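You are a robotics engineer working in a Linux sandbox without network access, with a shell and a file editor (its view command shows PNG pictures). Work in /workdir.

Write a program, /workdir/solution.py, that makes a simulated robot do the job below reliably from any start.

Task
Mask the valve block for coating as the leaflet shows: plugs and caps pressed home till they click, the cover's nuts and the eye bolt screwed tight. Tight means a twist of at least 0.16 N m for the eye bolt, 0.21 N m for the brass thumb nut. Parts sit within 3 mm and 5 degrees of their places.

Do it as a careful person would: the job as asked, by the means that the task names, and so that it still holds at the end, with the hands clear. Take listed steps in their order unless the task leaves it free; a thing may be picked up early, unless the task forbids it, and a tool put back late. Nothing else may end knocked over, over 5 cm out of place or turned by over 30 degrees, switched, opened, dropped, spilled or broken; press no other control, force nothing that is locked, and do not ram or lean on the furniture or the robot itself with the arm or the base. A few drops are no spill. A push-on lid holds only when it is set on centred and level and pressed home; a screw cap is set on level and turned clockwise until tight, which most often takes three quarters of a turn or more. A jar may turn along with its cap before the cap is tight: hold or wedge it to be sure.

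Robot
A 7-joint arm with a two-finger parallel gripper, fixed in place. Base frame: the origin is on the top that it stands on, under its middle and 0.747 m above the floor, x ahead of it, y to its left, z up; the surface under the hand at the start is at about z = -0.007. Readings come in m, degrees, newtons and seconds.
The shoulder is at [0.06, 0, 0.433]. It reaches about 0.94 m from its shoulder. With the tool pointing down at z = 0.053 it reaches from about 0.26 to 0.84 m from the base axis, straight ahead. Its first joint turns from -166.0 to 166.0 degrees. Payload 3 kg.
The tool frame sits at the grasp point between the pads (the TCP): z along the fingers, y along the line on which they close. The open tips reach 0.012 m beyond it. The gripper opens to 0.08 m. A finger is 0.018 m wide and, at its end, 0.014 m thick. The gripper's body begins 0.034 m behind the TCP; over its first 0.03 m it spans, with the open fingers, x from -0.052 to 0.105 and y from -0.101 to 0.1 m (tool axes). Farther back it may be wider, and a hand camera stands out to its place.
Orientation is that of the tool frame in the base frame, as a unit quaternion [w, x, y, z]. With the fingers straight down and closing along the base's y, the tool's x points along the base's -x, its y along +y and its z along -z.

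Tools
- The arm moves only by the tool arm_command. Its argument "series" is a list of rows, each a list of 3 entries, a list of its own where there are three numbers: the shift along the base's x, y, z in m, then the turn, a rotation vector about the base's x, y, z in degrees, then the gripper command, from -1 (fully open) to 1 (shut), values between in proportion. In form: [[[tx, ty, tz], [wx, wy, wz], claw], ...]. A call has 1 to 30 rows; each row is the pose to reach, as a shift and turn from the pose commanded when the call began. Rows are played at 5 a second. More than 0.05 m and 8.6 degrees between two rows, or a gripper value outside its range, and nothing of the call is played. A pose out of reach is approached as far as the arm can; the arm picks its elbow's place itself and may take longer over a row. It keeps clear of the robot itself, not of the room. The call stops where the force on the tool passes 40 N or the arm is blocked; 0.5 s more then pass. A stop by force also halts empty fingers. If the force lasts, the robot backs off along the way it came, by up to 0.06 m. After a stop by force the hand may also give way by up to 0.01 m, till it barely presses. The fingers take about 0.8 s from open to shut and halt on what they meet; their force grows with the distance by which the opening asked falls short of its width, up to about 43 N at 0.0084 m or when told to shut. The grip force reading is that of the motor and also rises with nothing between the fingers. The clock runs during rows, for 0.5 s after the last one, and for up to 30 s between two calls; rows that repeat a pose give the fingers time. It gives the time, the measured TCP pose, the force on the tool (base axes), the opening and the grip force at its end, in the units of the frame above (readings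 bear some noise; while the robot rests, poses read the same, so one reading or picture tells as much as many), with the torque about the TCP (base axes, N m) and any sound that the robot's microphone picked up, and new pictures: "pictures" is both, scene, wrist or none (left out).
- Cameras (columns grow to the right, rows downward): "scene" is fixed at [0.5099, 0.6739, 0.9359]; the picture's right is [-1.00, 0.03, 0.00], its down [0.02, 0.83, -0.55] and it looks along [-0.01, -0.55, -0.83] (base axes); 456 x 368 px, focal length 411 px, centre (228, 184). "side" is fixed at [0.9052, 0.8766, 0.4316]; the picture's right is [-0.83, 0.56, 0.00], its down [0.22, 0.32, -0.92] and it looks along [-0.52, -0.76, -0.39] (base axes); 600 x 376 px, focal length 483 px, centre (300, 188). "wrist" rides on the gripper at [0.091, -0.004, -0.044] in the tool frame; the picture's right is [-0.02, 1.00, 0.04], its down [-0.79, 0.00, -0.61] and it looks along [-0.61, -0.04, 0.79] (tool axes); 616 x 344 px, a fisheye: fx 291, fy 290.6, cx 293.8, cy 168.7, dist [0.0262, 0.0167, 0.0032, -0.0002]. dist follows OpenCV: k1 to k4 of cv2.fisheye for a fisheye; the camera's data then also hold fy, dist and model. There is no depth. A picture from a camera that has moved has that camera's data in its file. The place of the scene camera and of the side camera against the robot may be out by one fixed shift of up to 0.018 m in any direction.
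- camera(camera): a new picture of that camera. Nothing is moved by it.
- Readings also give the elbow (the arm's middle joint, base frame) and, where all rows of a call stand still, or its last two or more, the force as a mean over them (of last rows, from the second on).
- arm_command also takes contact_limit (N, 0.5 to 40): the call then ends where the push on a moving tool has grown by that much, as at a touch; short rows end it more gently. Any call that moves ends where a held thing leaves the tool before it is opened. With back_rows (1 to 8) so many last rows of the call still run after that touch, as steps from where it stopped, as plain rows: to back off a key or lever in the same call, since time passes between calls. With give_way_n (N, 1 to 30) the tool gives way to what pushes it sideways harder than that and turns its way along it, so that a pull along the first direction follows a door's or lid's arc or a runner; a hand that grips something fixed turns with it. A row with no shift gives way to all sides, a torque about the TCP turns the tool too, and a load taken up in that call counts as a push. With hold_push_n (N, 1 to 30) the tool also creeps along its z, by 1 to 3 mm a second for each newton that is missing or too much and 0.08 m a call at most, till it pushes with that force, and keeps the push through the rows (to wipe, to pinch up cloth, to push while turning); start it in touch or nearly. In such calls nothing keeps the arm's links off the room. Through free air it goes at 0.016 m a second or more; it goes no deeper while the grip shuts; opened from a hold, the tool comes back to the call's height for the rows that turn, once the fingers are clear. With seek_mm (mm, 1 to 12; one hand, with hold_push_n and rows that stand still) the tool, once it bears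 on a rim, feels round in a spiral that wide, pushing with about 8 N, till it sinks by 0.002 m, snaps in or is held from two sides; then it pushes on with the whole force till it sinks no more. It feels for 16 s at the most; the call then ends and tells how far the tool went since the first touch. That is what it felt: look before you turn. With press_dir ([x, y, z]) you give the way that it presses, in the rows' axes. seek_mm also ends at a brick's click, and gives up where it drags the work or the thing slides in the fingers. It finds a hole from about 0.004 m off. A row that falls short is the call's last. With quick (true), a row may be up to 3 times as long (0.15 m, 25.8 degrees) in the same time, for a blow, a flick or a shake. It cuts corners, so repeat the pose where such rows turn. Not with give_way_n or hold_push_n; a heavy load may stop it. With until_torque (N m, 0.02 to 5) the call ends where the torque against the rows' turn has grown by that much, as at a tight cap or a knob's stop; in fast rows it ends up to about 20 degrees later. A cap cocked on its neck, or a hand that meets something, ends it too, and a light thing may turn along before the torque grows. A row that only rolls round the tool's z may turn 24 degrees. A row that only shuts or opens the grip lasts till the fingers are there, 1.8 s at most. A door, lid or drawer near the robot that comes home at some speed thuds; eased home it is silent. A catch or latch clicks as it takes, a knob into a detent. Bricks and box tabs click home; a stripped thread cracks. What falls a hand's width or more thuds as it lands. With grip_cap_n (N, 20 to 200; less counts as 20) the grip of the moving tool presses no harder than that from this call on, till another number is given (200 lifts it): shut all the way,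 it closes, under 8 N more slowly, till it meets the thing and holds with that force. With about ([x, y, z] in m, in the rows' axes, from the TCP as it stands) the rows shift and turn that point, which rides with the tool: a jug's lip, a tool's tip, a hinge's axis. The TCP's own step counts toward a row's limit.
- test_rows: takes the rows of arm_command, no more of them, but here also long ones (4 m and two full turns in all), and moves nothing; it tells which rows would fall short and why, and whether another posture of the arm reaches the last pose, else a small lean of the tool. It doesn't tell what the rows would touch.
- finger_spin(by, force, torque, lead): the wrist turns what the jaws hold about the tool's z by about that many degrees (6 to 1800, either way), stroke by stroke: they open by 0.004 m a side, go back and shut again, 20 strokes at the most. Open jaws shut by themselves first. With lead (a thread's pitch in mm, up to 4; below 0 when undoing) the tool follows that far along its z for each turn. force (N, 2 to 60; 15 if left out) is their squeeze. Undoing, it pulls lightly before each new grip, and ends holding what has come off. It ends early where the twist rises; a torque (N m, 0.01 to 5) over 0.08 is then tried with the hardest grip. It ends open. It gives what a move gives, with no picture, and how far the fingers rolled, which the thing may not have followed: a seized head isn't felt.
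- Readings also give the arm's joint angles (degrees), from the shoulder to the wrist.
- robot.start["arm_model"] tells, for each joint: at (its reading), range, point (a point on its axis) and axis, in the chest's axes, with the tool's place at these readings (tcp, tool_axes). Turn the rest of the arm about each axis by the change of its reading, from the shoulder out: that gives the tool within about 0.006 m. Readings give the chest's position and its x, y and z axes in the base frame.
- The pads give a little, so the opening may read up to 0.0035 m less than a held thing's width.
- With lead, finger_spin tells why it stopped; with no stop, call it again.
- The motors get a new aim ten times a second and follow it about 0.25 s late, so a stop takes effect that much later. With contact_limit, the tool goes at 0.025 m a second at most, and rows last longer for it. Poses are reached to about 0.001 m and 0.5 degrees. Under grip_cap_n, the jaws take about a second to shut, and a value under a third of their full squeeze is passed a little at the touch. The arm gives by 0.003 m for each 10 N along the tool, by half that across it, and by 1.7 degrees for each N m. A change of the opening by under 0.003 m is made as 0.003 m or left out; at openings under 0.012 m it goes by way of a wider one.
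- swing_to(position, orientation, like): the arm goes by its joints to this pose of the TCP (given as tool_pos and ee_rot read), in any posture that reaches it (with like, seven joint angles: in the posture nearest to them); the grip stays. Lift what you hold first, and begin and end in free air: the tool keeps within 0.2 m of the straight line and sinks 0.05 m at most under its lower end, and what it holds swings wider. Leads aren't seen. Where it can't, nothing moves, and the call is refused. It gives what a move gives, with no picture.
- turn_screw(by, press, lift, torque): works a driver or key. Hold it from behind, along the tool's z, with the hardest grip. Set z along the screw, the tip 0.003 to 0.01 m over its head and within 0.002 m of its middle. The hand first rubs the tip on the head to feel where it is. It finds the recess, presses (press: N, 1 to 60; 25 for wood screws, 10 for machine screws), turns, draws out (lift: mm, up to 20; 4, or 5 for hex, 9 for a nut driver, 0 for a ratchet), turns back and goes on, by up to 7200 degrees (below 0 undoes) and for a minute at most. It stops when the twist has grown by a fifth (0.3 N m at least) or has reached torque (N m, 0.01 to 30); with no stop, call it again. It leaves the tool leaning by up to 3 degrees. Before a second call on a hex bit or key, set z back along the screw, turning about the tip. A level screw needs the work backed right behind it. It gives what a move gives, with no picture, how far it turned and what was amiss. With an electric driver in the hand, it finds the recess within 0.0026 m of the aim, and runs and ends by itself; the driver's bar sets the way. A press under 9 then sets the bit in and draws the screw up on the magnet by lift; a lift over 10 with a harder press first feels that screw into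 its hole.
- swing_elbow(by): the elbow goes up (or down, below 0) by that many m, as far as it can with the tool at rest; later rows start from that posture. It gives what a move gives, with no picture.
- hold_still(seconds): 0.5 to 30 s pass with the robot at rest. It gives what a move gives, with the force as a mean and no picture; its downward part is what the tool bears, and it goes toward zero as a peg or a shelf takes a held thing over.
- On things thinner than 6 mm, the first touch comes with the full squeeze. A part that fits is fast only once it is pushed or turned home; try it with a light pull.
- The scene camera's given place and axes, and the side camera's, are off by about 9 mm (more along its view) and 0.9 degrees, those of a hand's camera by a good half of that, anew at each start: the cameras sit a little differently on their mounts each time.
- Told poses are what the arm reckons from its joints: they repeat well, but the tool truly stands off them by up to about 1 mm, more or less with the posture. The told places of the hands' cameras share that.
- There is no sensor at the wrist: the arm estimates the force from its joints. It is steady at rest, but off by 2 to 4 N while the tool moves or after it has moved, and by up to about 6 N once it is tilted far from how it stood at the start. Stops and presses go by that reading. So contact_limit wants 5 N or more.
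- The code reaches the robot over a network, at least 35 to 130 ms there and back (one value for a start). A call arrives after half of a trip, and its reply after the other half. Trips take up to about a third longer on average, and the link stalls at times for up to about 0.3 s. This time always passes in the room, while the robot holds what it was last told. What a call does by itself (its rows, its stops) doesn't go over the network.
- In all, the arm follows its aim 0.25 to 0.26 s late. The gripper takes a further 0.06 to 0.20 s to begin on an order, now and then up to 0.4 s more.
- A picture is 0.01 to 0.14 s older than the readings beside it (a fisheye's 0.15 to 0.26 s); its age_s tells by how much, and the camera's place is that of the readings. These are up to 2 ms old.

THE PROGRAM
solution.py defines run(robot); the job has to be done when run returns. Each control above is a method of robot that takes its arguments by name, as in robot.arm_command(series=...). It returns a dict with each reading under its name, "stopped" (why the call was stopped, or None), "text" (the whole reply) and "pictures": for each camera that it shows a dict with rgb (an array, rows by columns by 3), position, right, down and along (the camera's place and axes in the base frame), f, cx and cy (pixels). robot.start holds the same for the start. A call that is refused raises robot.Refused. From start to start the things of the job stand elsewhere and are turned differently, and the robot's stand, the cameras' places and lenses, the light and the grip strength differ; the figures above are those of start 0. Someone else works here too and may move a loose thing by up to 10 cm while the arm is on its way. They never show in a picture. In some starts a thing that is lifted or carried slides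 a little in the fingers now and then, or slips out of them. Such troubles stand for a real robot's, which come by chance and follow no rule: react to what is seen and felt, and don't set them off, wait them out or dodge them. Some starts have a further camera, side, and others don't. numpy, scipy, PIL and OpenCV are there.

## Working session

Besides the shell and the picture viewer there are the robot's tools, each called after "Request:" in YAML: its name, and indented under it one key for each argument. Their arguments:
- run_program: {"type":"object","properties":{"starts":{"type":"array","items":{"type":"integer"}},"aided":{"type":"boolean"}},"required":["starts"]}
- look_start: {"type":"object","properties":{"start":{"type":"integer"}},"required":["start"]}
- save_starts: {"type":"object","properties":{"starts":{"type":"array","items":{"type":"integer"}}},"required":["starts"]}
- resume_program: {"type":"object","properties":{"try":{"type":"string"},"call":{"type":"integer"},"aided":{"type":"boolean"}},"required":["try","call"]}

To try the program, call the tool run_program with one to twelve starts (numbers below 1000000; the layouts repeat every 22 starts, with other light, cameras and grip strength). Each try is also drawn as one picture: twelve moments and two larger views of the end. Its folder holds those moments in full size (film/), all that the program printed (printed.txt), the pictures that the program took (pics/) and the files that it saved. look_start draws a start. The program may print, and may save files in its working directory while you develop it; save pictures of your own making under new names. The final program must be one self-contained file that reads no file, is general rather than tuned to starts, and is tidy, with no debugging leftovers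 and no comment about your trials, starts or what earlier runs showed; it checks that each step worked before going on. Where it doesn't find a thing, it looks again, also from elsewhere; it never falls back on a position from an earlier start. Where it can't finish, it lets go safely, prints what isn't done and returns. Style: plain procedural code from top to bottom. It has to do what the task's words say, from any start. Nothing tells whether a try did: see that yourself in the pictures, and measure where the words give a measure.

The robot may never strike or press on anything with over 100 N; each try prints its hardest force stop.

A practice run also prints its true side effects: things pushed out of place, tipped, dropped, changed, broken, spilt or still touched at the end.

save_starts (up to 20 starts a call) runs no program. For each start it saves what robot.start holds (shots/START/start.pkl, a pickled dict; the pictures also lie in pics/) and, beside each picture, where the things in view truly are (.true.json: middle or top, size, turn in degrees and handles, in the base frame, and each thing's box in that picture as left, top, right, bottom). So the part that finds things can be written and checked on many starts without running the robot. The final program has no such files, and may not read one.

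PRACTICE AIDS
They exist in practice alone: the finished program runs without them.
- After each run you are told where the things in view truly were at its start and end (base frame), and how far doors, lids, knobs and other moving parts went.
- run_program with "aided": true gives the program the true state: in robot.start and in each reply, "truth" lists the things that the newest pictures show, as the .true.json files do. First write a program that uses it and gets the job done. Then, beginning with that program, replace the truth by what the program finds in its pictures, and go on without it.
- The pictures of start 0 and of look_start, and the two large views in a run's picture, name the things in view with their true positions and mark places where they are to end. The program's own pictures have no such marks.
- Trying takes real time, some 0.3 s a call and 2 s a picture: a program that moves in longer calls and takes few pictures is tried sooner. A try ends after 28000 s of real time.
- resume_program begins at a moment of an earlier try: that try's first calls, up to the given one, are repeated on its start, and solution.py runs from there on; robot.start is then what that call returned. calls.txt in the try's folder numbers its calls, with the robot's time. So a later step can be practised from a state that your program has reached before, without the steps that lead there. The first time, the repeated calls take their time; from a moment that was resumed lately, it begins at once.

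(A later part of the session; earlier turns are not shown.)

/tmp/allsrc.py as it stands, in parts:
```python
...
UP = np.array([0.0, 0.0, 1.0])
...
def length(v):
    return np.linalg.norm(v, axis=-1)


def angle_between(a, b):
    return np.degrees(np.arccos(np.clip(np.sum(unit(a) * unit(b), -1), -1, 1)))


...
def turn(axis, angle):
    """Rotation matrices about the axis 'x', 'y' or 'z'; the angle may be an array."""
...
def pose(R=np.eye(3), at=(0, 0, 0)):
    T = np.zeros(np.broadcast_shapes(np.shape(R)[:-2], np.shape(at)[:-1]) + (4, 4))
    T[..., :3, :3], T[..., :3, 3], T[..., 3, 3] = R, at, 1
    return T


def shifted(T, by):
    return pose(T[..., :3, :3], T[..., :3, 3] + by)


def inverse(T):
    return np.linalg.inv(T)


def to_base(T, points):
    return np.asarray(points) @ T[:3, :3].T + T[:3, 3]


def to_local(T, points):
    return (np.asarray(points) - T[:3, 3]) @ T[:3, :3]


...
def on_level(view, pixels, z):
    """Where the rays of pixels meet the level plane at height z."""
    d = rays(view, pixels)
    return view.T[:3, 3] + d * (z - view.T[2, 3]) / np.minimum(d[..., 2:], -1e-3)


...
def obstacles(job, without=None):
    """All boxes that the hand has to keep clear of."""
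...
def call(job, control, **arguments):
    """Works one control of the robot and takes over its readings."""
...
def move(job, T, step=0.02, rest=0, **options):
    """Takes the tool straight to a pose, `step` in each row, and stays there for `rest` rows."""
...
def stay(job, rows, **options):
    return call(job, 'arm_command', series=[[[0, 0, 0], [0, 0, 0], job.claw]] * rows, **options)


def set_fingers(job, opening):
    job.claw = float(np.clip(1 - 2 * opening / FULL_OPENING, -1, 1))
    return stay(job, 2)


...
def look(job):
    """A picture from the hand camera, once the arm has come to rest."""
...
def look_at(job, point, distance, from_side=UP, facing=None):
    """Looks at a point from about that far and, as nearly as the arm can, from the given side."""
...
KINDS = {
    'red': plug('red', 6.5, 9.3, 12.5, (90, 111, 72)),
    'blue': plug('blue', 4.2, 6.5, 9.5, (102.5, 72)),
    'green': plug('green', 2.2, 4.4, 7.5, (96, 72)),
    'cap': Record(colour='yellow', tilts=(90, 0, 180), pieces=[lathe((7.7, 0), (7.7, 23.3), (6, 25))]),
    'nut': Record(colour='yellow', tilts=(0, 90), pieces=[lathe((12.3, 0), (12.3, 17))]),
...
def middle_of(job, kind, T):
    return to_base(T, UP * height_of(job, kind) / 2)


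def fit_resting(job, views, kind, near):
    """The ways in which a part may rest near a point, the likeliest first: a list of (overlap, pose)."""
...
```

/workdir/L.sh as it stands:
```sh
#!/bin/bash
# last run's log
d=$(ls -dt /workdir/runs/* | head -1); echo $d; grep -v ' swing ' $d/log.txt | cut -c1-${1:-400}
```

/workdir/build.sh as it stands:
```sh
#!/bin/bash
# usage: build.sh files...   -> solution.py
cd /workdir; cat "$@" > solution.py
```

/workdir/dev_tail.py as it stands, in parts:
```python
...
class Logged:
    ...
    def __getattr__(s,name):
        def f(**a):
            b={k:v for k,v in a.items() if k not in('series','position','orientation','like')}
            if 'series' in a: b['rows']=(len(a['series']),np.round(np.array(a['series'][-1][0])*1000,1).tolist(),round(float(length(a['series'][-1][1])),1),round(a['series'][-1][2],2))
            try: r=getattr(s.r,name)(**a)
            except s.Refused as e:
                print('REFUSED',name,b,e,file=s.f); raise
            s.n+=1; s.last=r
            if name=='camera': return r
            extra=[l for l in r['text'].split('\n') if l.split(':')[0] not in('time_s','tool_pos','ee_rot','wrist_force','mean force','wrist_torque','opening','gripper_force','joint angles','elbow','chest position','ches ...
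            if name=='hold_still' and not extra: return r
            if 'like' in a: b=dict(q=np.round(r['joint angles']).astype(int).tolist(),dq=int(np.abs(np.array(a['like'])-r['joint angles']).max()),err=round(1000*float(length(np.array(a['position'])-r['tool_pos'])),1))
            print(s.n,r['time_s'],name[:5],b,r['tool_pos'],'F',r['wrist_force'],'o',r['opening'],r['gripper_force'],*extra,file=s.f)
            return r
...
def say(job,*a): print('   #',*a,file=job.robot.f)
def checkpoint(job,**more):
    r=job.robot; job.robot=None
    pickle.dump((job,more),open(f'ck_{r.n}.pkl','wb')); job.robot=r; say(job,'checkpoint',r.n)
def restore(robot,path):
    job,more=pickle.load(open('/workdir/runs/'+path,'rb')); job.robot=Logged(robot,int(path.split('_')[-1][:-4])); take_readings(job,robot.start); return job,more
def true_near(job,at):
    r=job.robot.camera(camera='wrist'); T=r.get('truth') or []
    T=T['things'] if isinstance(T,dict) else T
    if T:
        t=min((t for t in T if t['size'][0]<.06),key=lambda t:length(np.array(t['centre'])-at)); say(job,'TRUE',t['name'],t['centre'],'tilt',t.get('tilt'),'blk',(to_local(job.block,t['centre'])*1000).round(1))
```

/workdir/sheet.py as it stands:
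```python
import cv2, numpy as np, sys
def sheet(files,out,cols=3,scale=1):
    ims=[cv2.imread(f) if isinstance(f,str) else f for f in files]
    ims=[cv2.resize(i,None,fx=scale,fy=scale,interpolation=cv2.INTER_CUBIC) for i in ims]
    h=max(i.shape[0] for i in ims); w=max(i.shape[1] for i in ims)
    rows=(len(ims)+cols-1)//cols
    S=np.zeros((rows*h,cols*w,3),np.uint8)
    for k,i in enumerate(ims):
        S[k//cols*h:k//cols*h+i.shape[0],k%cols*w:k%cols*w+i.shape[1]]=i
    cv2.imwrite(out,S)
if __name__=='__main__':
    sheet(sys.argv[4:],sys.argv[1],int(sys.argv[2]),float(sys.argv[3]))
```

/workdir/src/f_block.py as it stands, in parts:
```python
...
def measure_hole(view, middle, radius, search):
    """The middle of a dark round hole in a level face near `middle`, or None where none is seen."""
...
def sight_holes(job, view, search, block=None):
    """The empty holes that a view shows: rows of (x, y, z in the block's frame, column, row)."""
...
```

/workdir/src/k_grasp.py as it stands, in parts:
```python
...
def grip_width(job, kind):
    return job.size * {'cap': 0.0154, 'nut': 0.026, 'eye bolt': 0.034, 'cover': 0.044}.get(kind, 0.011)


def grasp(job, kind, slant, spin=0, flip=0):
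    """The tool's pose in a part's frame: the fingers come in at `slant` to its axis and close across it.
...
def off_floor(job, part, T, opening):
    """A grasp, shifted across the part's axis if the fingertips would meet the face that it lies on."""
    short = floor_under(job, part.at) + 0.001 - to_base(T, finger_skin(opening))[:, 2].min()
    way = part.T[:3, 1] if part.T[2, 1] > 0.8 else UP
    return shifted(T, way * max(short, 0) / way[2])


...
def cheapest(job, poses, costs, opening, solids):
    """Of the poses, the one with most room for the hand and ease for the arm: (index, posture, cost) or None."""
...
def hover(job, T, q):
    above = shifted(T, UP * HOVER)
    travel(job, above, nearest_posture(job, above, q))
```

View /workdir/v/a.png

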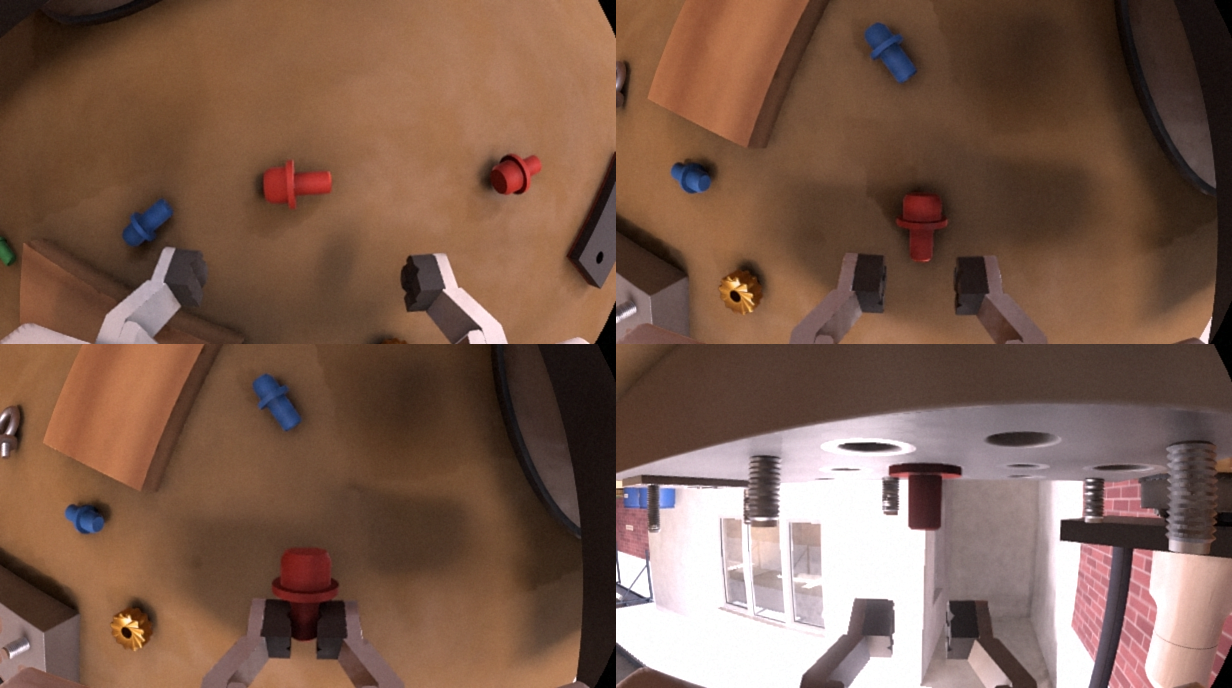

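```bash
cd /workdir && python3 - <<'E'
s=open('dev_tail.py').read()
s=s.replace("'chest position','chest axes')]","'chest position','chest axes',\"joints allow a turn about the tool's z of\")]")
s=s.replace("'F',r['wrist_force'],","'F',r['wrist_force'],'M',r['wrist_torque'][2],")
s=s.replace("t['size'][0]<.06","t['size'][0]<.11")
open('dev_tail.py','w').write(s)
E
cat > m5.py <<'E'
def inspect(job,part):
    a=look_at(job,part.at,.15); f=fit_resting(job,[a],part.kind,part.at)
    f=[x for x in f if abs(angle_between(x[1][:3,2],UP)-KINDS[part.kind].tilts[0])<2]; part.T=f[0][1]; part.at=middle_of(job,part.kind,part.T); say(job,'fit',f[0][0],part.at); return a
def rel(job,P): say(job,'rel',(1000*(job.tool-P)[:3,3]).round(1),job.force)
def run(robot):
    job,_=restore(robot,'013_start0/ck_40.pkl'); job.bench-=.001
    part=[p for p in job.parts if p.kind=='cover'][0]
    v=inspect(job,part)
    for r in (.003,.0035,.004,.0045,.005):
        H=[measure_hole(v,to_base(part.T,job.size*np.array([0,y,.013])),r*job.size,.003) for y in (-.035,.035)]
        say(job,r,[h is not None and (1000*to_local(part.T,h)).round(2) for h in H])
    w=grip_width(job,'cover')
    G=[grasp(job,'cover',0,s) for s in (0,180)]
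    i,q,_=cheapest(job,[part.T@g for g in G],0,w+.016,obstacles(job,part)); T=part.T@G[i]
    set_fingers(job,w+.016); hover(job,T,q); v=look(job)
    for r in (.003,.0035,.004,.0045,.005):
        H=[measure_hole(v,to_base(part.T,job.size*np.array([0,y,.013])),r*job.size,.003) for y in (-.035,.035)]
        say(job,r,[h is not None and (1000*to_local(part.T,h)).round(2) for h in H])
    move(job,shifted(T,UP*.008)); move(job,T,.004); job.in_hand=inverse(job.tool)@part.T
    set_fingers(job,0); job.held=part; move(job,shifted(T,UP*.05),.01)
    seat=job.block@pose(at=job.size*np.array([-.0975,0,.0039]))
    P=seat@pose(turn('z',np.array([0,180.])))@inverse(job.in_hand)
    i,q,_=cheapest(job,shifted(P,UP*.005),0,w+.008,obstacles(job,part)); P=P[i]
    hover(job,shifted(P,UP*.005),q); v=look(job); C=job.tool@job.in_hand
    for r in (.003,.0035,.004,.0045,.005):
        H=[measure_hole(v,to_base(C,job.size*np.array([0,y,.013])),r*job.size,.003) for y in (-.035,.035)]
        say(job,r,[h is not None and (1000*to_local(C,h)).round(2) for h in H])
    h=sight_holes(job,v,.002); say(job,'holes',[(1000*(to_local(job.block,on_level(v,r[3:],job.block[2,3]))-r[:3]*job.size)).round(2) for r in h])
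    true_near(job,job.tool[:3,3])
    move(job,shifted(P,UP*.03)); look(job); checkpoint(job,P=P)
    move(job,shifted(P,-UP*.002),.003,contact_limit=7); rel(job,P); look(job); true_near(job,job.tool[:3,3])
    set_fingers(job,w+.01); job.held=None; part.T=seat; part.seat=True; move(job,shifted(P,UP*.06)); look(job); true_near(job,P[:3,3]); checkpoint(job)
E
./build.sh src/*.py dev_tail.py m5.py
```

```text
(no output)
```

Request:
resume_program:
  try: "013_start0"
  call: 40
  aided: true

```text
start 0: the program ran to its end; ended at 73 s after 29 calls; force stops 0; side effects: none; picture: runs/015_start0/film.png
truly, at the start (base frame, m): flange cover middle [0.372, 0.278, -0.001], turned -148.0 degrees; red masking plug middle [0.263, 0.058, 0.006], turned -105.0 degrees; red masking plug middle [0.301, 0.184, 0.006], turned -90.0 degrees; blue masking plug middle [0.396, -0.001, 0.002], turned -71.0 degrees; blue masking plug middle [0.535, -0.034, 0.002], turned 147.0 degrees; blue masking plug middle [0.257, -0.032, 0.002], turned 137.0 degrees; green masking plug middle [0.401, -0.2, 0.001], turned -160.0 degrees; green masking plug middle [0.237, -0.189, 0.0], turned -33.0 degrees; yellow stud cap middle [0.352, -0.276, 0.001], turned -134.0 degrees; yellow stud cap middle [0.814, 0.333, 0.001], turned 55.0 degrees; yellow stud cap middle [0.497, 0.243, 0.001], turned 54.0 degrees; yellow stud cap middle [0.478, 0.362, 0.001], turned 35.0 degrees; brass thumb nut middle [0.381, 0.076, 0.002], turned 30.0 degrees; brass thumb nut middle [0.197, -0.25, 0.002], turned 51.0 degrees; eye bolt middle [0.473, -0.091, 0.001], turned 8.0 degrees; valve block middle [0.551, 0.147, 0.027], turned -120.0 degrees
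truly, at the end (base frame, m): flange cover middle [0.599, 0.231, 0.043], turned -120.0 degrees; red masking plug middle [0.263, 0.058, 0.006], turned -105.0 degrees; red masking plug middle [0.301, 0.184, 0.006], turned -90.0 degrees; blue masking plug middle [0.396, -0.001, 0.002], turned -71.0 degrees; blue masking plug middle [0.535, -0.034, 0.002], turned 147.0 degrees; blue masking plug middle [0.257, -0.032, 0.002], turned 137.0 degrees; green masking plug middle [0.401, -0.2, 0.001], turned -160.0 degrees; green masking plug middle [0.237, -0.189, 0.0], turned -33.0 degrees; yellow stud cap middle [0.814, 0.333, 0.001], turned 55.0 degrees; yellow stud cap middle [0.497, 0.243, 0.001], turned 54.0 degrees; yellow stud cap middle [0.478, 0.362, 0.001], turned 35.0 degrees; brass thumb nut middle [0.381, 0.076, 0.002], turned 30.0 degrees; brass thumb nut middle [0.197, -0.25, 0.002], turned 51.0 degrees; eye bolt middle [0.473, -0.091, 0.001], turned 8.0 degrees; valve block middle [0.551, 0.147, 0.027], turned -120.0 degrees; leaflet middle [0.751, -0.063, 0.119], turned -136.0 degrees
```

```bash
cd /workdir && ./L.sh 260; ls $(ls -dt runs/* | head -1)/pics/*.png
```

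```text
/workdir/runs/015_start0
   # fit 0.9808128045470483 [ 0.3715  0.2779 -0.0001]
   # 0.003 [False, False]
   # 0.0035 [False, False]
   # 0.004 [False, False]
   # 0.0045 [array([  0.14, -34.66,  12.9 ]), array([-0.17, 34.67, 12.9 ])]
   # 0.005 [array([  0.14, -34.66,  12.9 ]), array([-0.17, 34.67, 12.9 ])]
44 48.6 arm_c {'rows': (2, [0, 0, 0], 0.0, -0.49)} [0.4277, 0.2845, 0.0713] F [-1.5, 2.4, -1.8] M 0.08 o 0.06 0.0
   # 0.003 [False, False]
   # 0.0035 [False, False]
   # 0.004 [array([  0.6 , -34.64,  12.9 ]), False]
   # 0.0045 [array([  0.6 , -34.64,  12.9 ]), array([ 0.29, 34.87, 12.9 ])]
   # 0.005 [False, array([ 0.29, 34.88, 12.9 ])]
48 53.0 arm_c {'rows': (2, [-0.6, 0.2, -32.2], 0.0, -0.49)} [0.3708, 0.2782, 0.0162] F [-1.6, -0.9, -1.2] M 0.09 o 0.06 0.1
49 54.0 arm_c {'rows': (2, [0.7, -0.3, -7.8], 0.2, -0.49)} [0.3716, 0.2781, 0.0083] F [-0.9, -0.5, -0.8] M 0.1 o 0.06 0.1
50 55.7 arm_c {'rows': (2, [0, 0, 0], 0.0, 1.0)} [0.3717, 0.2781, 0.0083] F [-0.6, -0.3, -0.5] M 0.1 o 0.0439 42.7
51 57.5 arm_c {'rows': (6, [-0.2, -0.2, 50.1], 0.0, 1.0)} [0.371, 0.2773, 0.0586] F [-2.5, 0.6, -1.6] M -0.2 o 0.0439 43.0
   # 0.003 [False, False]
   # 0.0035 [False, False]
   # 0.004 [array([  0.43, -34.3 ,  12.9 ]), False]
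   # 0.0045 [array([  0.43, -34.25,  12.9 ]), array([-0.05, 35.34, 12.9 ])]
   # 0.005 [False, array([-0.04, 35.34, 12.9 ])]
   # holes [array([ 0.52, -0.11,  0.  ]), array([ 0.34, -0.17,  0.  ]), array([ 0.55, -0.03,  0.  ]), array([ 0.5 , -0.25,  0.  ]), array([0.69, 0.05, 0.  ]), array([ 0.25, -0.15,  0.  ]), array([ 0.2 , -0.42,  0.  ]), array([ 0.02, -0.39,  0.  ])]
   # TRUE flange cover [0.599, 0.231, 0.086] tilt 0 blk [-97.7  -0.1  54.3]
58 64.5 arm_c {'rows': (1, [-0.0, -0.3, -14.6], 0.3, 1.0)} [0.598, 0.2299, 0.0806] F [-1.6, -0.2, -0.2] M 0.01 o 0.0439 43.0
   # checkpoint 60
61 68.5 arm_c {'contact_limit': 7, 'rows': (11, [0.6, 0.6, -32.3], 0.2, 1.0)} [0.5982, 0.2303, 0.0516] F [0.4, 0.8, -0.6] M 0.09 o 0.0439 43.3 stopped in row 11: the force on the tool changed by as much as was asked; the commanded pose now lies on the row's li
   # rel [-0.4  0.   1.2] [ 0.4  0.8 -0.6]
   # TRUE flange cover [0.599, 0.231, 0.043] tilt 0 blk [-97.7  -0.1  11.3]
65 70.7 arm_c {'rows': (2, [0, 0, 0], 0.0, -0.34)} [0.5987, 0.2303, 0.0515] F [0.3, 0.8, -1.1] M 0.06 o 0.054 0.0
66 71.9 arm_c {'rows': (3, [-0.1, -0.0, 58.9], 0.2, -0.34)} [0.5989, 0.2299, 0.1103] F [-0.5, -0.3, -1.7] M 0.12 o 0.054 0.1
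   # TRUE flange cover [0.599, 0.231, 0.043] tilt 0 blk [-97.7  -0.1  11.3]
   # checkpoint 69
runs/015_start0/pics/048_wrist.png
runs/015_start0/pics/051_wrist.png
runs/015_start0/pics/056_wrist.png
runs/015_start0/pics/067_wrist.png
runs/015_start0/pics/068_wrist.png
runs/015_start0/pics/071_wrist.png
runs/015_start0/pics/075_wrist.png
runs/015_start0/pics/076_wrist.png
runs/015_start0/pics/080_wrist.png
runs/015_start0/pics/081_wrist.png
```

```bash
cd /workdir && python3 sheet.py v/a.png 2 1 runs/015_start0/pics/{056,067,075,080}_wrist.png; grep '^61 ' runs/015_start0/log.txt
```

```text
61 68.5 arm_c {'contact_limit': 7, 'rows': (11, [0.6, 0.6, -32.3], 0.2, 1.0)} [0.5982, 0.2303, 0.0516] F [0.4, 0.8, -0.6] M 0.09 o 0.0439 43.3 stopped in row 11: the force on the tool changed by as much as was asked; the commanded pose now lies on the row's line, as far along as the tool got
```

View /workdir/v/a.png

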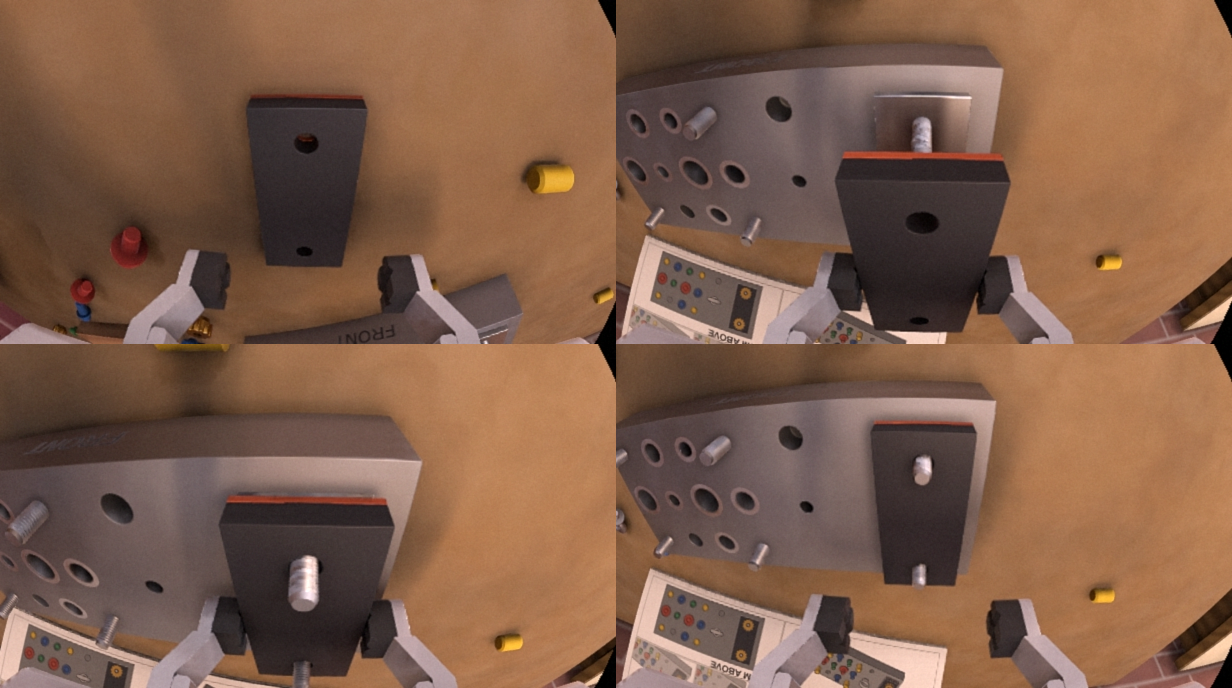

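```bash
cd /workdir && cat > m6.py <<'E'
def inspect(job,part):
    a=look_at(job,part.at,.15); f=fit_resting(job,[a],part.kind,part.at)
    f=[x for x in f if abs(angle_between(x[1][:3,2],UP)-KINDS[part.kind].tilts[0])<2]; part.T=f[0][1]; part.at=middle_of(job,part.kind,part.T); say(job,'fit',f[0][0],part.at); return a
def rel(job,P): say(job,'rel',(1000*(job.tool-P)[:3,3]).round(1),job.force)
def run(robot):
    job,_=restore(robot,'015_start0/ck_69.pkl')
    part=min(job.parts,key=lambda p:length(p.at-[.381,.076,0])); part.kind='nut'
    set_fingers(job,.08)
    look_at(job,part.at,.1,(-.5,1,.5))
    v=inspect(job,part)
    def holes(v,T):
        for r in (.0025,.003,.0035,.004,.0045):
            h=measure_hole(v,to_base(T,job.size*np.array([0,0,.017])),r*job.size,.003)
            say(job,r,h is not None and (1000*to_local(T,h)).round(2))
    holes(v,part.T)
    w=grip_width(job,'nut')
    G=[grasp(job,'nut',0,s) for s in range(0,360,20)]
    i,q,_=cheapest(job,[part.T@g for g in G],0,w+.016,obstacles(job,part)); T=part.T@G[i]
    set_fingers(job,w+.016); hover(job,T,q); v=look(job); holes(v,part.T)
    move(job,shifted(T,UP*.008)); move(job,T,.004); job.in_hand=inverse(job.tool)@part.T; job.in_hand[1,3]=0
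    set_fingers(job,0); job.held=part; move(job,shifted(T,UP*.05),.01)
    seat=job.block@pose(at=job.size*np.array([-.0975,.035,.0303]))
    P=seat@pose(turn('z',np.arange(0,360,20.)))@inverse(job.in_hand)
    i,q,_=cheapest(job,shifted(P,UP*.005),0,w+.008,obstacles(job,part)); P=P[i]
    hover(job,P,q); v=look(job); holes(v,job.tool@job.in_hand)
    h=sight_holes(job,v,.002); say(job,'holes',[(1000*(to_local(job.block,on_level(v,r[3:],job.block[2,3]))-r[:3]*job.size)).round(2) for r in h])
    true_near(job,job.tool[:3,3])
    move(job,shifted(P,UP*.004)); look(job); checkpoint(job,P=P)
    move(job,shifted(P,-UP*.012),.002,contact_limit=6); rel(job,P); look(job); true_near(job,job.tool[:3,3]); checkpoint(job,P=P)
    for k in range(4):
        r=call(job,'finger_spin',by=720,force=20,torque=.3,lead=1.); rel(job,P); true_near(job,job.tool[:3,3]); say(job,{k:v for k,v in r.items() if k not in ('text','pictures','truth') and k not in robot.start})
        if r['stopped']: break
    set_fingers(job,w+.01); job.held=None; move(job,shifted(job.tool,UP*.06)); look(job); true_near(job,P[:3,3]); checkpoint(job)
E
./build.sh src/*.py dev_tail.py m6.py
```

```text
(no output)
```

Request:
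resume_program:
  try: "015_start0"
  call: 69
  aided: true

```text
start 0: the program ran to its end; ended at 300 s after 45 calls; force stops 0; side effects: none; picture: runs/016_start0/film.png
truly, at the start (base frame, m): flange cover middle [0.372, 0.278, -0.001], turned -148.0 degrees; red masking plug middle [0.263, 0.058, 0.006], turned -105.0 degrees; red masking plug middle [0.301, 0.184, 0.006], turned -90.0 degrees; blue masking plug middle [0.396, -0.001, 0.002], turned -71.0 degrees; blue masking plug middle [0.535, -0.034, 0.002], turned 147.0 degrees; blue masking plug middle [0.257, -0.032, 0.002], turned 137.0 degrees; green masking plug middle [0.401, -0.2, 0.001], turned -160.0 degrees; green masking plug middle [0.237, -0.189, 0.0], turned -33.0 degrees; yellow stud cap middle [0.352, -0.276, 0.001], turned -134.0 degrees; yellow stud cap middle [0.814, 0.333, 0.001], turned 55.0 degrees; yellow stud cap middle [0.497, 0.243, 0.001], turned 54.0 degrees; yellow stud cap middle [0.478, 0.362, 0.001], turned 35.0 degrees; brass thumb nut middle [0.381, 0.076, 0.002], turned 30.0 degrees; brass thumb nut middle [0.197, -0.25, 0.002], turned 51.0 degrees; eye bolt middle [0.473, -0.091, 0.001], turned 8.0 degrees; valve block middle [0.551, 0.147, 0.027], turned -120.0 degrees
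truly, at the end (base frame, m): flange cover middle [0.599, 0.231, 0.043], turned -120.0 degrees; red masking plug middle [0.263, 0.058, 0.006], turned -105.0 degrees; red masking plug middle [0.301, 0.184, 0.006], turned -90.0 degrees; blue masking plug middle [0.396, -0.001, 0.002], turned -71.0 degrees; blue masking plug middle [0.535, -0.034, 0.002], turned 147.0 degrees; blue masking plug middle [0.257, -0.032, 0.002], turned 137.0 degrees; green masking plug middle [0.401, -0.2, 0.001], turned -160.0 degrees; green masking plug middle [0.237, -0.189, 0.0], turned -33.0 degrees; yellow stud cap middle [0.814, 0.333, 0.001], turned 55.0 degrees; yellow stud cap middle [0.497, 0.243, 0.001], turned 54.0 degrees; yellow stud cap middle [0.478, 0.362, 0.001], turned 35.0 degrees; brass thumb nut middle [0.629, 0.213, 0.058], turned 126.0 degrees; brass thumb nut middle [0.197, -0.25, 0.002], turned 51.0 degrees; eye bolt middle [0.473, -0.091, 0.001], turned 8.0 degrees; valve block middle [0.551, 0.147, 0.027], turned -120.0 degrees; leaflet middle [0.751, -0.063, 0.119], turned -136.0 degrees
```

```bash
cd /workdir && ./L.sh 460; ls $(ls -dt runs/* | head -1)/pics/ | grep png | tr '\n' ' '
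```

```text
/workdir/runs/016_start0
70 74.3 arm_c {'rows': (2, [0, 0, 0], 0.0, -1.0)} [0.5992, 0.23, 0.1105] F [-0.6, -0.4, -1.2] M 0.11 o 0.08 0.0
   # fit 0.8943378259166442 [0.3807 0.0755 0.0019]
   # 0.0025 [-0.92  0.6  16.87]
   # 0.003 False
   # 0.0035 [ 0.24  0.1  16.87]
   # 0.004 [ 0.24  0.1  16.87]
   # 0.0045 False
80 85.5 arm_c {'rows': (2, [0, 0, 0], 0.0, -0.04)} [0.4372, 0.0831, 0.0722] F [0.1, 1.6, -1.0] M 0.25 o 0.042 0.1
   # 0.0025 False
   # 0.003 False
   # 0.0035 [ 0.26  0.47 16.87]
   # 0.004 [ 0.26  0.47 16.87]
   # 0.0045 False
86 91.5 arm_c {'rows': (2, [-0.3, -0.3, -32.1], 0.0, -0.04)} [0.3802, 0.075, 0.0172] F [-1.2, 0.0, -0.3] M 0.02 o 0.042 0.1
87 92.4 arm_c {'rows': (2, [0.5, 0.5, -7.8], 0.1, -0.04)} [0.3807, 0.0754, 0.0091] F [-1.0, -0.5, -0.9] M 0.09 o 0.042 0.1
88 93.7 arm_c {'rows': (2, [0, 0, 0], 0.0, 1.0)} [0.3806, 0.0756, 0.0098] F [-1.4, -0.4, -1.3] M 0.05 o 0.0262 43.0
89 95.3 arm_c {'rows': (5, [0.1, -0.1, 49.6], 0.1, 1.0)} [0.3808, 0.0756, 0.0593] F [-1.6, 1.3, -2.1] M 0.11 o 0.0262 43.3
   # 0.0025 False
   # 0.003 False
   # 0.0035 [-0.19 -0.01 16.87]
   # 0.004 [-0.2  -0.01 16.87]
   # 0.0045 False
   # holes [array([ 0.73, -0.27,  0.  ])]
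   # TRUE brass thumb nut [0.629, 0.213, 0.11] tilt 0 blk [-97.1  34.9  78.3]
95 100.8 arm_c {'rows': (2, [-0.0, 0.1, -36.2], 0.2, 1.0)} [0.6284, 0.2124, 0.0811] F [-0.9, 0.4, -2.3] M 0.0 o 0.0262 43.3
   # checkpoint 97
98 103.6 arm_c {'contact_limit': 6, 'rows': (9, [0.3, 0.4, -16.0], 0.2, 1.0)} [0.6284, 0.2126, 0.0738] F [-0.8, 1.0, -2.6] M 0.07 o 0.0262 42.9 stopped in row 6: the force on the tool changed by as much as was asked; the commanded pose now lies on the row's line, as far along as the tool got
   # rel [-0.2 -0.2 -3.6] [-0.8  1.  -2.6]
   # TRUE brass thumb nut [0.629, 0.213, 0.066] tilt 0 blk [-97.1  34.9  34.3]
   # checkpoint 101
102 155.5 finge {'by': 720, 'force': 20, 'torque': 0.3, 'lead': 1.0} [0.628, 0.2126, 0.0704] F [-0.9, -1.4, 0.2] M -0.07 o 0.0415 0.0 fingers rolled: 720.0 strokes: 6
   # rel [-0.6 -0.2 -7. ] [-0.9 -1.4  0.2]
   # TRUE brass thumb nut [0.628, 0.213, 0.063] tilt 0 blk [-96.6  34.1  31.3]
   # {'mean force': [-0.98, -1.35, 0.23], 'fingers rolled': 720.0, 'strokes': 6}
104 207.8 finge {'by': 720, 'force': 20, 'torque': 0.3, 'lead': 1.0} [0.6287, 0.2126, 0.0672] F [-2.5, -0.1, -0.6] M -0.04 o 0.0415 0.0 fingers rolled: 720.0 strokes: 6
   # rel [  0.1  -0.2 -10.2] [-2.5 -0.1 -0.6]
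   # TRUE brass thumb nut [0.629, 0.213, 0.061] tilt 0 blk [-97.1  34.9  29.3]
   # {'mean force': [-2.38, -0.03, -0.53], 'fingers rolled': 720.0, 'strokes': 6}
106 260.2 finge {'by': 720, 'force': 20, 'torque': 0.3, 'lead': 1.0} [0.6278, 0.2122, 0.0656] F [-0.4, -1.1, -1.1] M 0.08 o 0.0415 0.0 fingers rolled: 720.0 strokes: 6
   # rel [ -0.8  -0.6 -11.8] [-0.4 -1.1 -1.1]
   # TRUE brass thumb nut [0.629, 0.213, 0.058] tilt 0 blk [-97.1  34.9  26.3]
   # {'mean force': [-0.63, -1.05, -1.05], 'fingers rolled': 720.0, 'strokes': 6}
108 296.8 finge {'by': 720, 'force': 20, 'torque': 0.3, 'lead': 1.0} [0.6282, 0.2125, 0.0646] F [-0.4, 0.5, -0.7] M 0.08 o 0.0417 0.0 fingers rolled: 246.0 strokes: 5 stopped: the twist at the wrist rose to the torque asked for
   # rel [ -0.4  -0.3 -12.8] [-0.4  0.5 -0.7]
   # TRUE brass thumb nut [0.629, 0.213, 0.058] tilt 0 blk [-97.1  34.9  26.3]
   # {'mean force': [-0.49, 0.82, -0.59], 'fingers rolled': 246.0, 'strokes': 5}
110 298.0 arm_c {'rows': (2, [0, 0, 0], 0.0, 0.11)} [0.6282, 0.2124, 0.0645] F [-0.5, 0.7, -0.6] M 0.08 o 0.0357 0.0
111 299.3 arm_c {'rows': (4, [0.0, 0.0, 60.0], 0.0, 0.11)} [0.6284, 0.2121, 0.1243] F [-0.6, 0.3, -0.9] M -0.12 o 0.0357 0.0
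   # TRUE brass thumb nut [0.629, 0.213, 0.058] tilt 0 blk [-97.1  34.9  26.3]
   # checkpoint 114
082_wrist.png 088_wrist.png 094_wrist.png 101_wrist.png 111_wrist.png 112_wrist.png 116_wrist.png 119_wrist.png 120_wrist.png 123_wrist.png 126_wrist.png 129_wrist.png 132_wrist.png 136_wrist.png 137_wrist.png 
```

```bash
cd /workdir && python3 sheet.py v/a.png 2 1 runs/016_start0/pics/{082,111,119,136}_wrist.png
```

```text
(no output)
```

View /workdir/v/a.png

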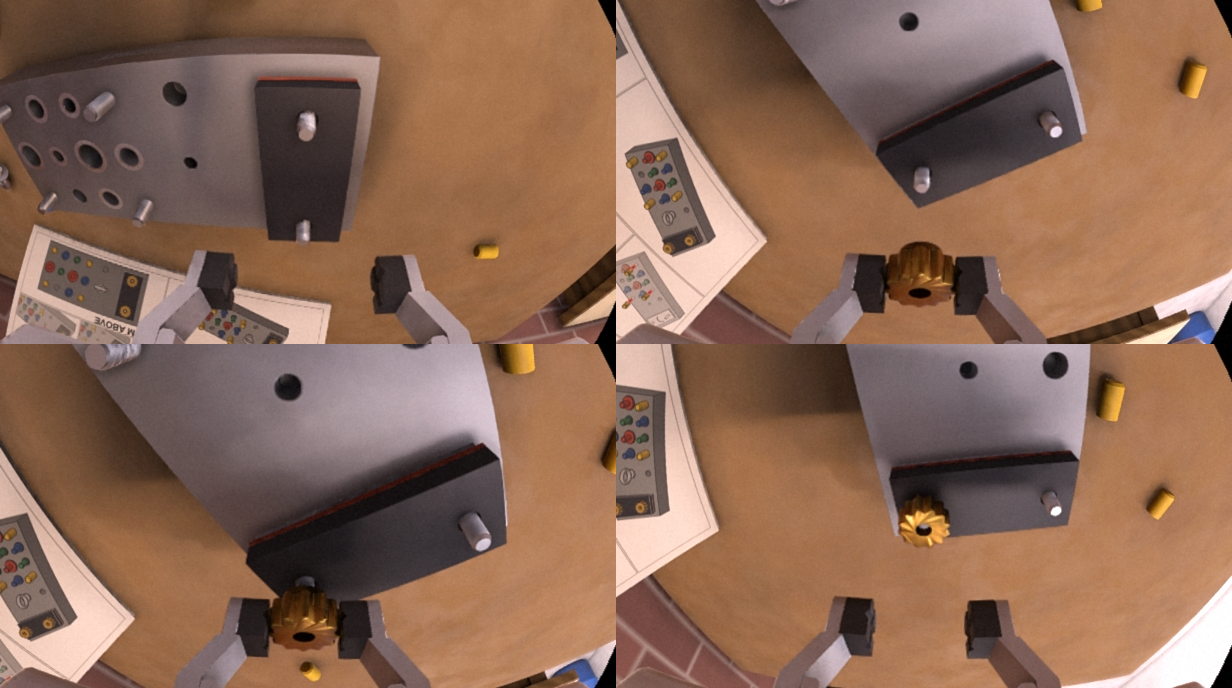

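```bash
cd /workdir && sed -i "s/'tilt',t.get('tilt'),'blk'/'tilt',t.get('tilt'),'yaw',t.get('yaw'),'blk'/" dev_tail.py && cat > m7.py <<'E'
def inspect(job,part):
    a=look_at(job,part.at,.15); f=fit_resting(job,[a],part.kind,part.at)
    f=[x for x in f if abs(angle_between(x[1][:3,2],UP)-KINDS[part.kind].tilts[0])<2]; part.T=f[0][1]; part.at=middle_of(job,part.kind,part.T); say(job,'fit',f[0][0],part.at); return a
def rel(job,P): say(job,'rel',(1000*(job.tool-P)[:3,3]).round(1),job.force)
def plan(job,part,seat):
    w=grip_width(job,part.kind); S=obstacles(job,part); out=[]
    tilt=angle_between(part.T[:3,2],UP)
    for slant in tilt-np.array([52,48,44,40,35]):
        T=off_floor(job,part,part.T@grasp(job,part.kind,slant),w+.016)
        a=cheapest(job,[T],0,w+.016,S)
        if not a: say(job,'no pick',slant); continue
        G=inverse(part.T)@T; P=seat@pose(turn('z',np.arange(0,360,10.)))@G
        b=cheapest(job,P,0,w+.008,S)
        if not b: say(job,'no place',slant); continue
        out.append((a[2]+b[2],slant,T,a[1],b[0]*10,b[1]))
    say(job,[(round(o[0],1),round(o[1]),o[4]) for o in out])
    return min(out,key=lambda o:o[0]) if out else None
def run(robot):
    job,_=restore(robot,'016_start0/ck_114.pkl'); t0=time.time()
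    P=shifted(job.tool,-UP*.0597); move(job,P)
    for tq in (.3,.45,.6,.9):
        r=call(job,'finger_spin',by=120,force=20,torque=tq,lead=1.25); true_near(job,job.tool[:3,3])
    move(job,shifted(P,UP*.06)); say(job,time.time()-t0)
    job.parts=[p for p in job.parts if p.kind!='nut']
    part=[p for p in job.parts if p.kind=='eye bolt'][0]
    set_fingers(job,.08); inspect(job,part); checkpoint(job)
    w=grip_width(job,part.kind)
    seat=job.block@pose(at=job.size*np.array([-.0296,.0038,0]))
    pl=plan(job,part,seat)
    _,slant,T,q,spin,q2=pl
    set_fingers(job,w+.016); hover(job,T,q); v=look(job)
    move(job,shifted(T,UP*.008)); move(job,T,.004); job.in_hand=inverse(job.tool)@part.T; job.in_hand[1,3]=0
    set_fingers(job,0); job.held=part; move(job,shifted(T,UP*.05),.01); look(job); true_near(job,job.tool[:3,3]); say(job,'expect',middle_of(job,part.kind,job.tool@job.in_hand))
    P=seat@pose(turn('z',spin))@inverse(job.in_hand)
    hover(job,P,q2); look(job); move(job,shifted(P,UP*.004)); look(job); true_near(job,job.tool[:3,3]); checkpoint(job,P=P)
    move(job,shifted(P,-UP*.012),.002,contact_limit=6); rel(job,P); look(job); true_near(job,job.tool[:3,3]); checkpoint(job,P=P)
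    set_fingers(job,w+.01); job.held=None; move(job,shifted(job.tool,UP*.05)); look(job); true_near(job,P[:3,3]); checkpoint(job,seat=seat@pose(turn('z',spin)))
E
./build.sh src/*.py dev_tail.py m7.py; python3 -c "
import cv2
a=cv2.imread('runs/016_start0/pics/088_wrist.png')[60:260,200:400]; b=cv2.imread('runs/016_start0/pics/094_wrist.png')[60:260,200:400]
from sheet import sheet; sheet([a,b],'v/a.png',2,2.5)"
```

```text
(no output)
```

View /workdir/v/a.png

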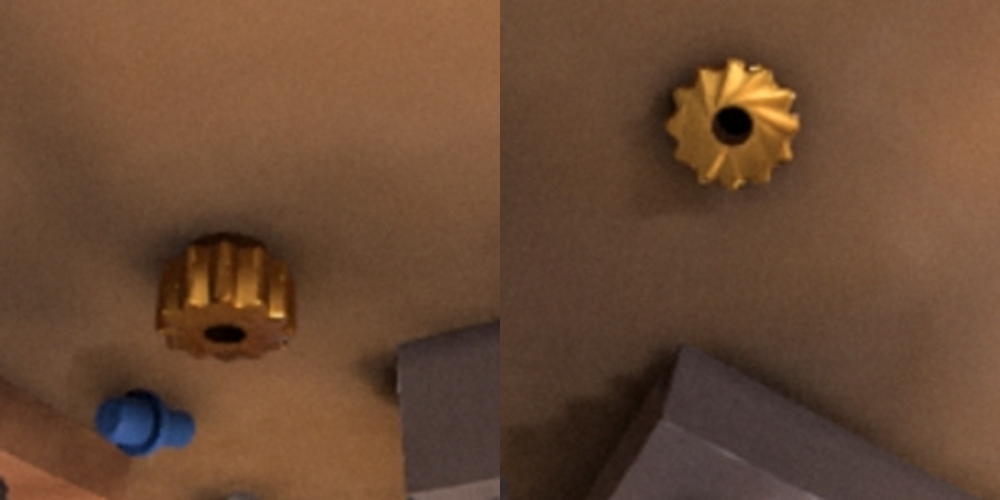

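Request:
resume_program:
  try: "016_start0"
  call: 114
  aided: true

```text
start 0: the program crashed; ended at 373 s after 15 calls; force stops 0; side effects: none; picture: runs/017_start0/film.png
truly, at the start (base frame, m): flange cover middle [0.372, 0.278, -0.001], turned -148.0 degrees; red masking plug middle [0.263, 0.058, 0.006], turned -105.0 degrees; red masking plug middle [0.301, 0.184, 0.006], turned -90.0 degrees; blue masking plug middle [0.396, -0.001, 0.002], turned -71.0 degrees; blue masking plug middle [0.535, -0.034, 0.002], turned 147.0 degrees; blue masking plug middle [0.257, -0.032, 0.002], turned 137.0 degrees; green masking plug middle [0.401, -0.2, 0.001], turned -160.0 degrees; green masking plug middle [0.237, -0.189, 0.0], turned -33.0 degrees; yellow stud cap middle [0.352, -0.276, 0.001], turned -134.0 degrees; yellow stud cap middle [0.814, 0.333, 0.001], turned 55.0 degrees; yellow stud cap middle [0.497, 0.243, 0.001], turned 54.0 degrees; yellow stud cap middle [0.478, 0.362, 0.001], turned 35.0 degrees; brass thumb nut middle [0.381, 0.076, 0.002], turned 30.0 degrees; brass thumb nut middle [0.197, -0.25, 0.002], turned 51.0 degrees; eye bolt middle [0.473, -0.091, 0.001], turned 8.0 degrees; valve block middle [0.551, 0.147, 0.027], turned -120.0 degrees
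truly, at the end (base frame, m): flange cover middle [0.599, 0.231, 0.043], turned -120.0 degrees; red masking plug middle [0.263, 0.058, 0.006], turned -105.0 degrees; red masking plug middle [0.301, 0.184, 0.006], turned -90.0 degrees; blue masking plug middle [0.396, -0.001, 0.002], turned -71.0 degrees; blue masking plug middle [0.535, -0.034, 0.002], turned 147.0 degrees; blue masking plug middle [0.257, -0.032, 0.002], turned 137.0 degrees; green masking plug middle [0.401, -0.2, 0.001], turned -160.0 degrees; green masking plug middle [0.237, -0.189, 0.0], turned -33.0 degrees; yellow stud cap middle [0.814, 0.333, 0.001], turned 55.0 degrees; yellow stud cap middle [0.497, 0.243, 0.001], turned 54.0 degrees; yellow stud cap middle [0.478, 0.362, 0.001], turned 35.0 degrees; brass thumb nut middle [0.629, 0.213, 0.058], turned 122.0 degrees; brass thumb nut middle [0.197, -0.25, 0.002], turned 51.0 degrees; eye bolt middle [0.473, -0.091, 0.001], turned 8.0 degrees; plug holder middle [0.328, -0.096, 0.004], turned -127.0 degrees; valve block middle [0.551, 0.147, 0.027], turned -120.0 degrees
Traceback (most recent call last):
  File "solution.py", line 1249, in run
    _,slant,T,q,spin,q2=pl
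    ^^^^^^^^^^^^^^^^^^^
TypeError: cannot unpack non-iterable NoneType object
```

```bash
cd /workdir; ./L.sh 300; ls $(ls -dt runs/* | head -1)/pics/ | grep png | tr '\n' ' '
```

```text
/workdir/runs/017_start0
115 301.6 arm_c {'rows': (3, [0.0, 0.0, -59.7], 0.0, 0.11)} [0.6278, 0.2122, 0.065] F [-1.1, 0.7, -1.7] M -0.1 o 0.0357 0.0
116 312.5 finge {'by': 120, 'force': 20, 'torque': 0.3, 'lead': 1.25} [0.6285, 0.2124, 0.0651] F [-1.1, -1.0, -1.8] M -0.03 o 0.0409 0.1 fingers rolled: 120.0 strokes: 2
   # TRUE brass thumb nut [0.629, 0.213, 0.058] tilt 0 yaw 125.0 blk [-97.1  34.9  26.3]
118 330.1 finge {'by': 120, 'force': 20, 'torque': 0.45, 'lead': 1.25} [0.6283, 0.2137, 0.0641] F [-0.2, 1.3, -1.2] M 0.07 o 0.0409 0.2 fingers rolled: 120.0 strokes: 2
   # TRUE brass thumb nut [0.629, 0.213, 0.058] tilt 0 yaw 123.0 blk [-97.1  34.9  26.3]
120 346.5 finge {'by': 120, 'force': 20, 'torque': 0.6, 'lead': 1.25} [0.6282, 0.2128, 0.0646] F [-1.2, 0.3, -0.5] M 0.08 o 0.0409 0.1 fingers rolled: 120.0 strokes: 2
   # TRUE brass thumb nut [0.629, 0.213, 0.058] tilt 0 yaw 123.0 blk [-97.1  34.9  26.3]
122 362.9 finge {'by': 120, 'force': 20, 'torque': 0.9, 'lead': 1.25} [0.6288, 0.2116, 0.0641] F [-0.9, 0.8, -0.9] M 0.03 o 0.0411 0.1 fingers rolled: 120.0 strokes: 2
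   # TRUE brass thumb nut [0.629, 0.213, 0.058] tilt 0 yaw 122.0 blk [-97.1  34.9  26.3]
124 367.5 arm_c {'rows': (20, [-0.5, 0.7, 60.7], 119.8, 0.11)} [0.6276, 0.212, 0.1244] F [-1.4, 0.0, -1.5] M -0.06 o 0.0362 0.1
   # 70.65289068222046
125 369.1 arm_c {'rows': (2, [0, 0, 0], 0.0, -1.0)} [0.6277, 0.2121, 0.1244] F [-1.3, 0.0, -1.5] M -0.04 o 0.08 0.0
   # fit 0.8362819470836919 [ 0.4732 -0.0901  0.0014]
   # checkpoint 129
   # no pick 48.99999999997773
   # no pick 52.99999999997773
   # no pick 56.99999999997773
   # no pick 60.99999999997773
   # no pick 65.99999999997773
   # []
138_wrist.png 142_wrist.png 145_wrist.png 147_wrist.png 150_wrist.png 156_wrist.png 
```

```bash
cd /workdir && ls -l --time-style=full-iso -d runs/007*/film.png runs/009*/film.png | awk '{print $7,$9}' | cut -c1-8,19-; cat > m8.py <<'E'
def rel(job,P): say(job,'rel',(1000*(job.tool-P)[:3,3]).round(1),job.force,'q7',job.q[6],job.q.round())
def roll(job,by,step=24,sink=0,rest=0,**o):
    n=int(np.ceil(abs(by)/step)); z=job.tool[:3,2]
    sh=np.minimum(np.arange(1,n+rest+1)/n,1)
    return call(job,'arm_command',series=[[(z*sink*s).tolist(),(z*by*s).tolist(),job.claw] for s in sh],**o)
def run(robot):
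    job,m=restore(robot,'016_start0/ck_101.pkl'); P=m['P']; t0=time.time(); say(job,job.limits); rel(job,P)
    move(job,shifted(job.tool,-UP*.0015))
    for k in range(12):
        by=min(job.limits[6,1]-8-job.q[6],330)
        r=roll(job,by,23,sink=by/360*.00125,until_torque=.15); rel(job,P); true_near(job,job.tool[:3,3])
        if r['stopped']: break
        set_fingers(job,.036); roll(job,-(job.q[6]-job.limits[6,0]-10),23); rel(job,P); set_fingers(job,0)
    say(job,time.time()-t0); checkpoint(job,P=P)
    set_fingers(job,.036); roll(job,-40); roll(job,3,rest=3); set_fingers(job,0); stay(job,3)
    for k in range(12):
        r=roll(job,2,rest=2)
        if k%3==2: true_near(job,job.tool[:3,3])
    set_fingers(job,.036); stay(job,3)
    for tq in (.2,.25,.3,.35,.4):
        set_fingers(job,.036); roll(job,-15); set_fingers(job,0); roll(job,15,1,until_torque=tq); true_near(job,job.tool[:3,3])
E
./build.sh src/*.py dev_tail.py m8.py
```

```text
00:00:00 runs/007_start12/film.png
00:00:00 runs/007_start13/film.png
00:00:00 runs/007_start14/film.png
00:00:00 runs/007_start15/film.png
00:00:00 runs/007_start16/film.png
00:00:00 runs/007_start17/film.png
00:00:00 runs/007_start18/film.png
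00:00:00 runs/007_start19/film.png
00:00:00 runs/007_start20/film.png
00:00:00 runs/007_start21/film.png
00:00:00 runs/009_start31/film.png
00:00:00 runs/009_start35/film.png
00:00:00 runs/009_start38/film.png
00:00:00 runs/009_start42/film.png
00:00:00 runs/009_start45/film.png
00:00:00 runs/009_start55/film.png
```

Request:
resume_program:
  try: "016_start0"
  call: 101
  aided: true

```text
start 0: the program ran to its end; ended at 171 s after 56 calls; force stops 0; side effects: mk nut1 is still touched; picture: runs/018_start0/film.png
truly, at the start (base frame, m): flange cover middle [0.372, 0.278, -0.001], turned -148.0 degrees; red masking plug middle [0.263, 0.058, 0.006], turned -105.0 degrees; red masking plug middle [0.301, 0.184, 0.006], turned -90.0 degrees; blue masking plug middle [0.396, -0.001, 0.002], turned -71.0 degrees; blue masking plug middle [0.535, -0.034, 0.002], turned 147.0 degrees; blue masking plug middle [0.257, -0.032, 0.002], turned 137.0 degrees; green masking plug middle [0.401, -0.2, 0.001], turned -160.0 degrees; green masking plug middle [0.237, -0.189, 0.0], turned -33.0 degrees; yellow stud cap middle [0.352, -0.276, 0.001], turned -134.0 degrees; yellow stud cap middle [0.814, 0.333, 0.001], turned 55.0 degrees; yellow stud cap middle [0.497, 0.243, 0.001], turned 54.0 degrees; yellow stud cap middle [0.478, 0.362, 0.001], turned 35.0 degrees; brass thumb nut middle [0.381, 0.076, 0.002], turned 30.0 degrees; brass thumb nut middle [0.197, -0.25, 0.002], turned 51.0 degrees; eye bolt middle [0.473, -0.091, 0.001], turned 8.0 degrees; valve block middle [0.551, 0.147, 0.027], turned -120.0 degrees
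truly, at the end (base frame, m): flange cover middle [0.598, 0.23, 0.043], turned -120.0 degrees; red masking plug middle [0.263, 0.058, 0.006], turned -105.0 degrees; red masking plug middle [0.301, 0.184, 0.006], turned -90.0 degrees; blue masking plug middle [0.396, -0.001, 0.002], turned -71.0 degrees; blue masking plug middle [0.535, -0.034, 0.002], turned 147.0 degrees; blue masking plug middle [0.257, -0.032, 0.002], turned 137.0 degrees; green masking plug middle [0.237, -0.189, 0.0], turned -33.0 degrees; yellow stud cap middle [0.814, 0.333, 0.001], turned 55.0 degrees; yellow stud cap middle [0.497, 0.243, 0.001], turned 54.0 degrees; yellow stud cap middle [0.478, 0.362, 0.001], turned 35.0 degrees; brass thumb nut middle [0.628, 0.213, 0.065], turned 72.0 degrees; brass thumb nut middle [0.197, -0.25, 0.002], turned 51.0 degrees; valve block middle [0.55, 0.146, 0.027], turned -120.0 degrees; leaflet middle [0.751, -0.063, 0.119], turned -136.0 degrees; plug holder middle [0.328, -0.096, 0.004], turned -127.0 degrees
```

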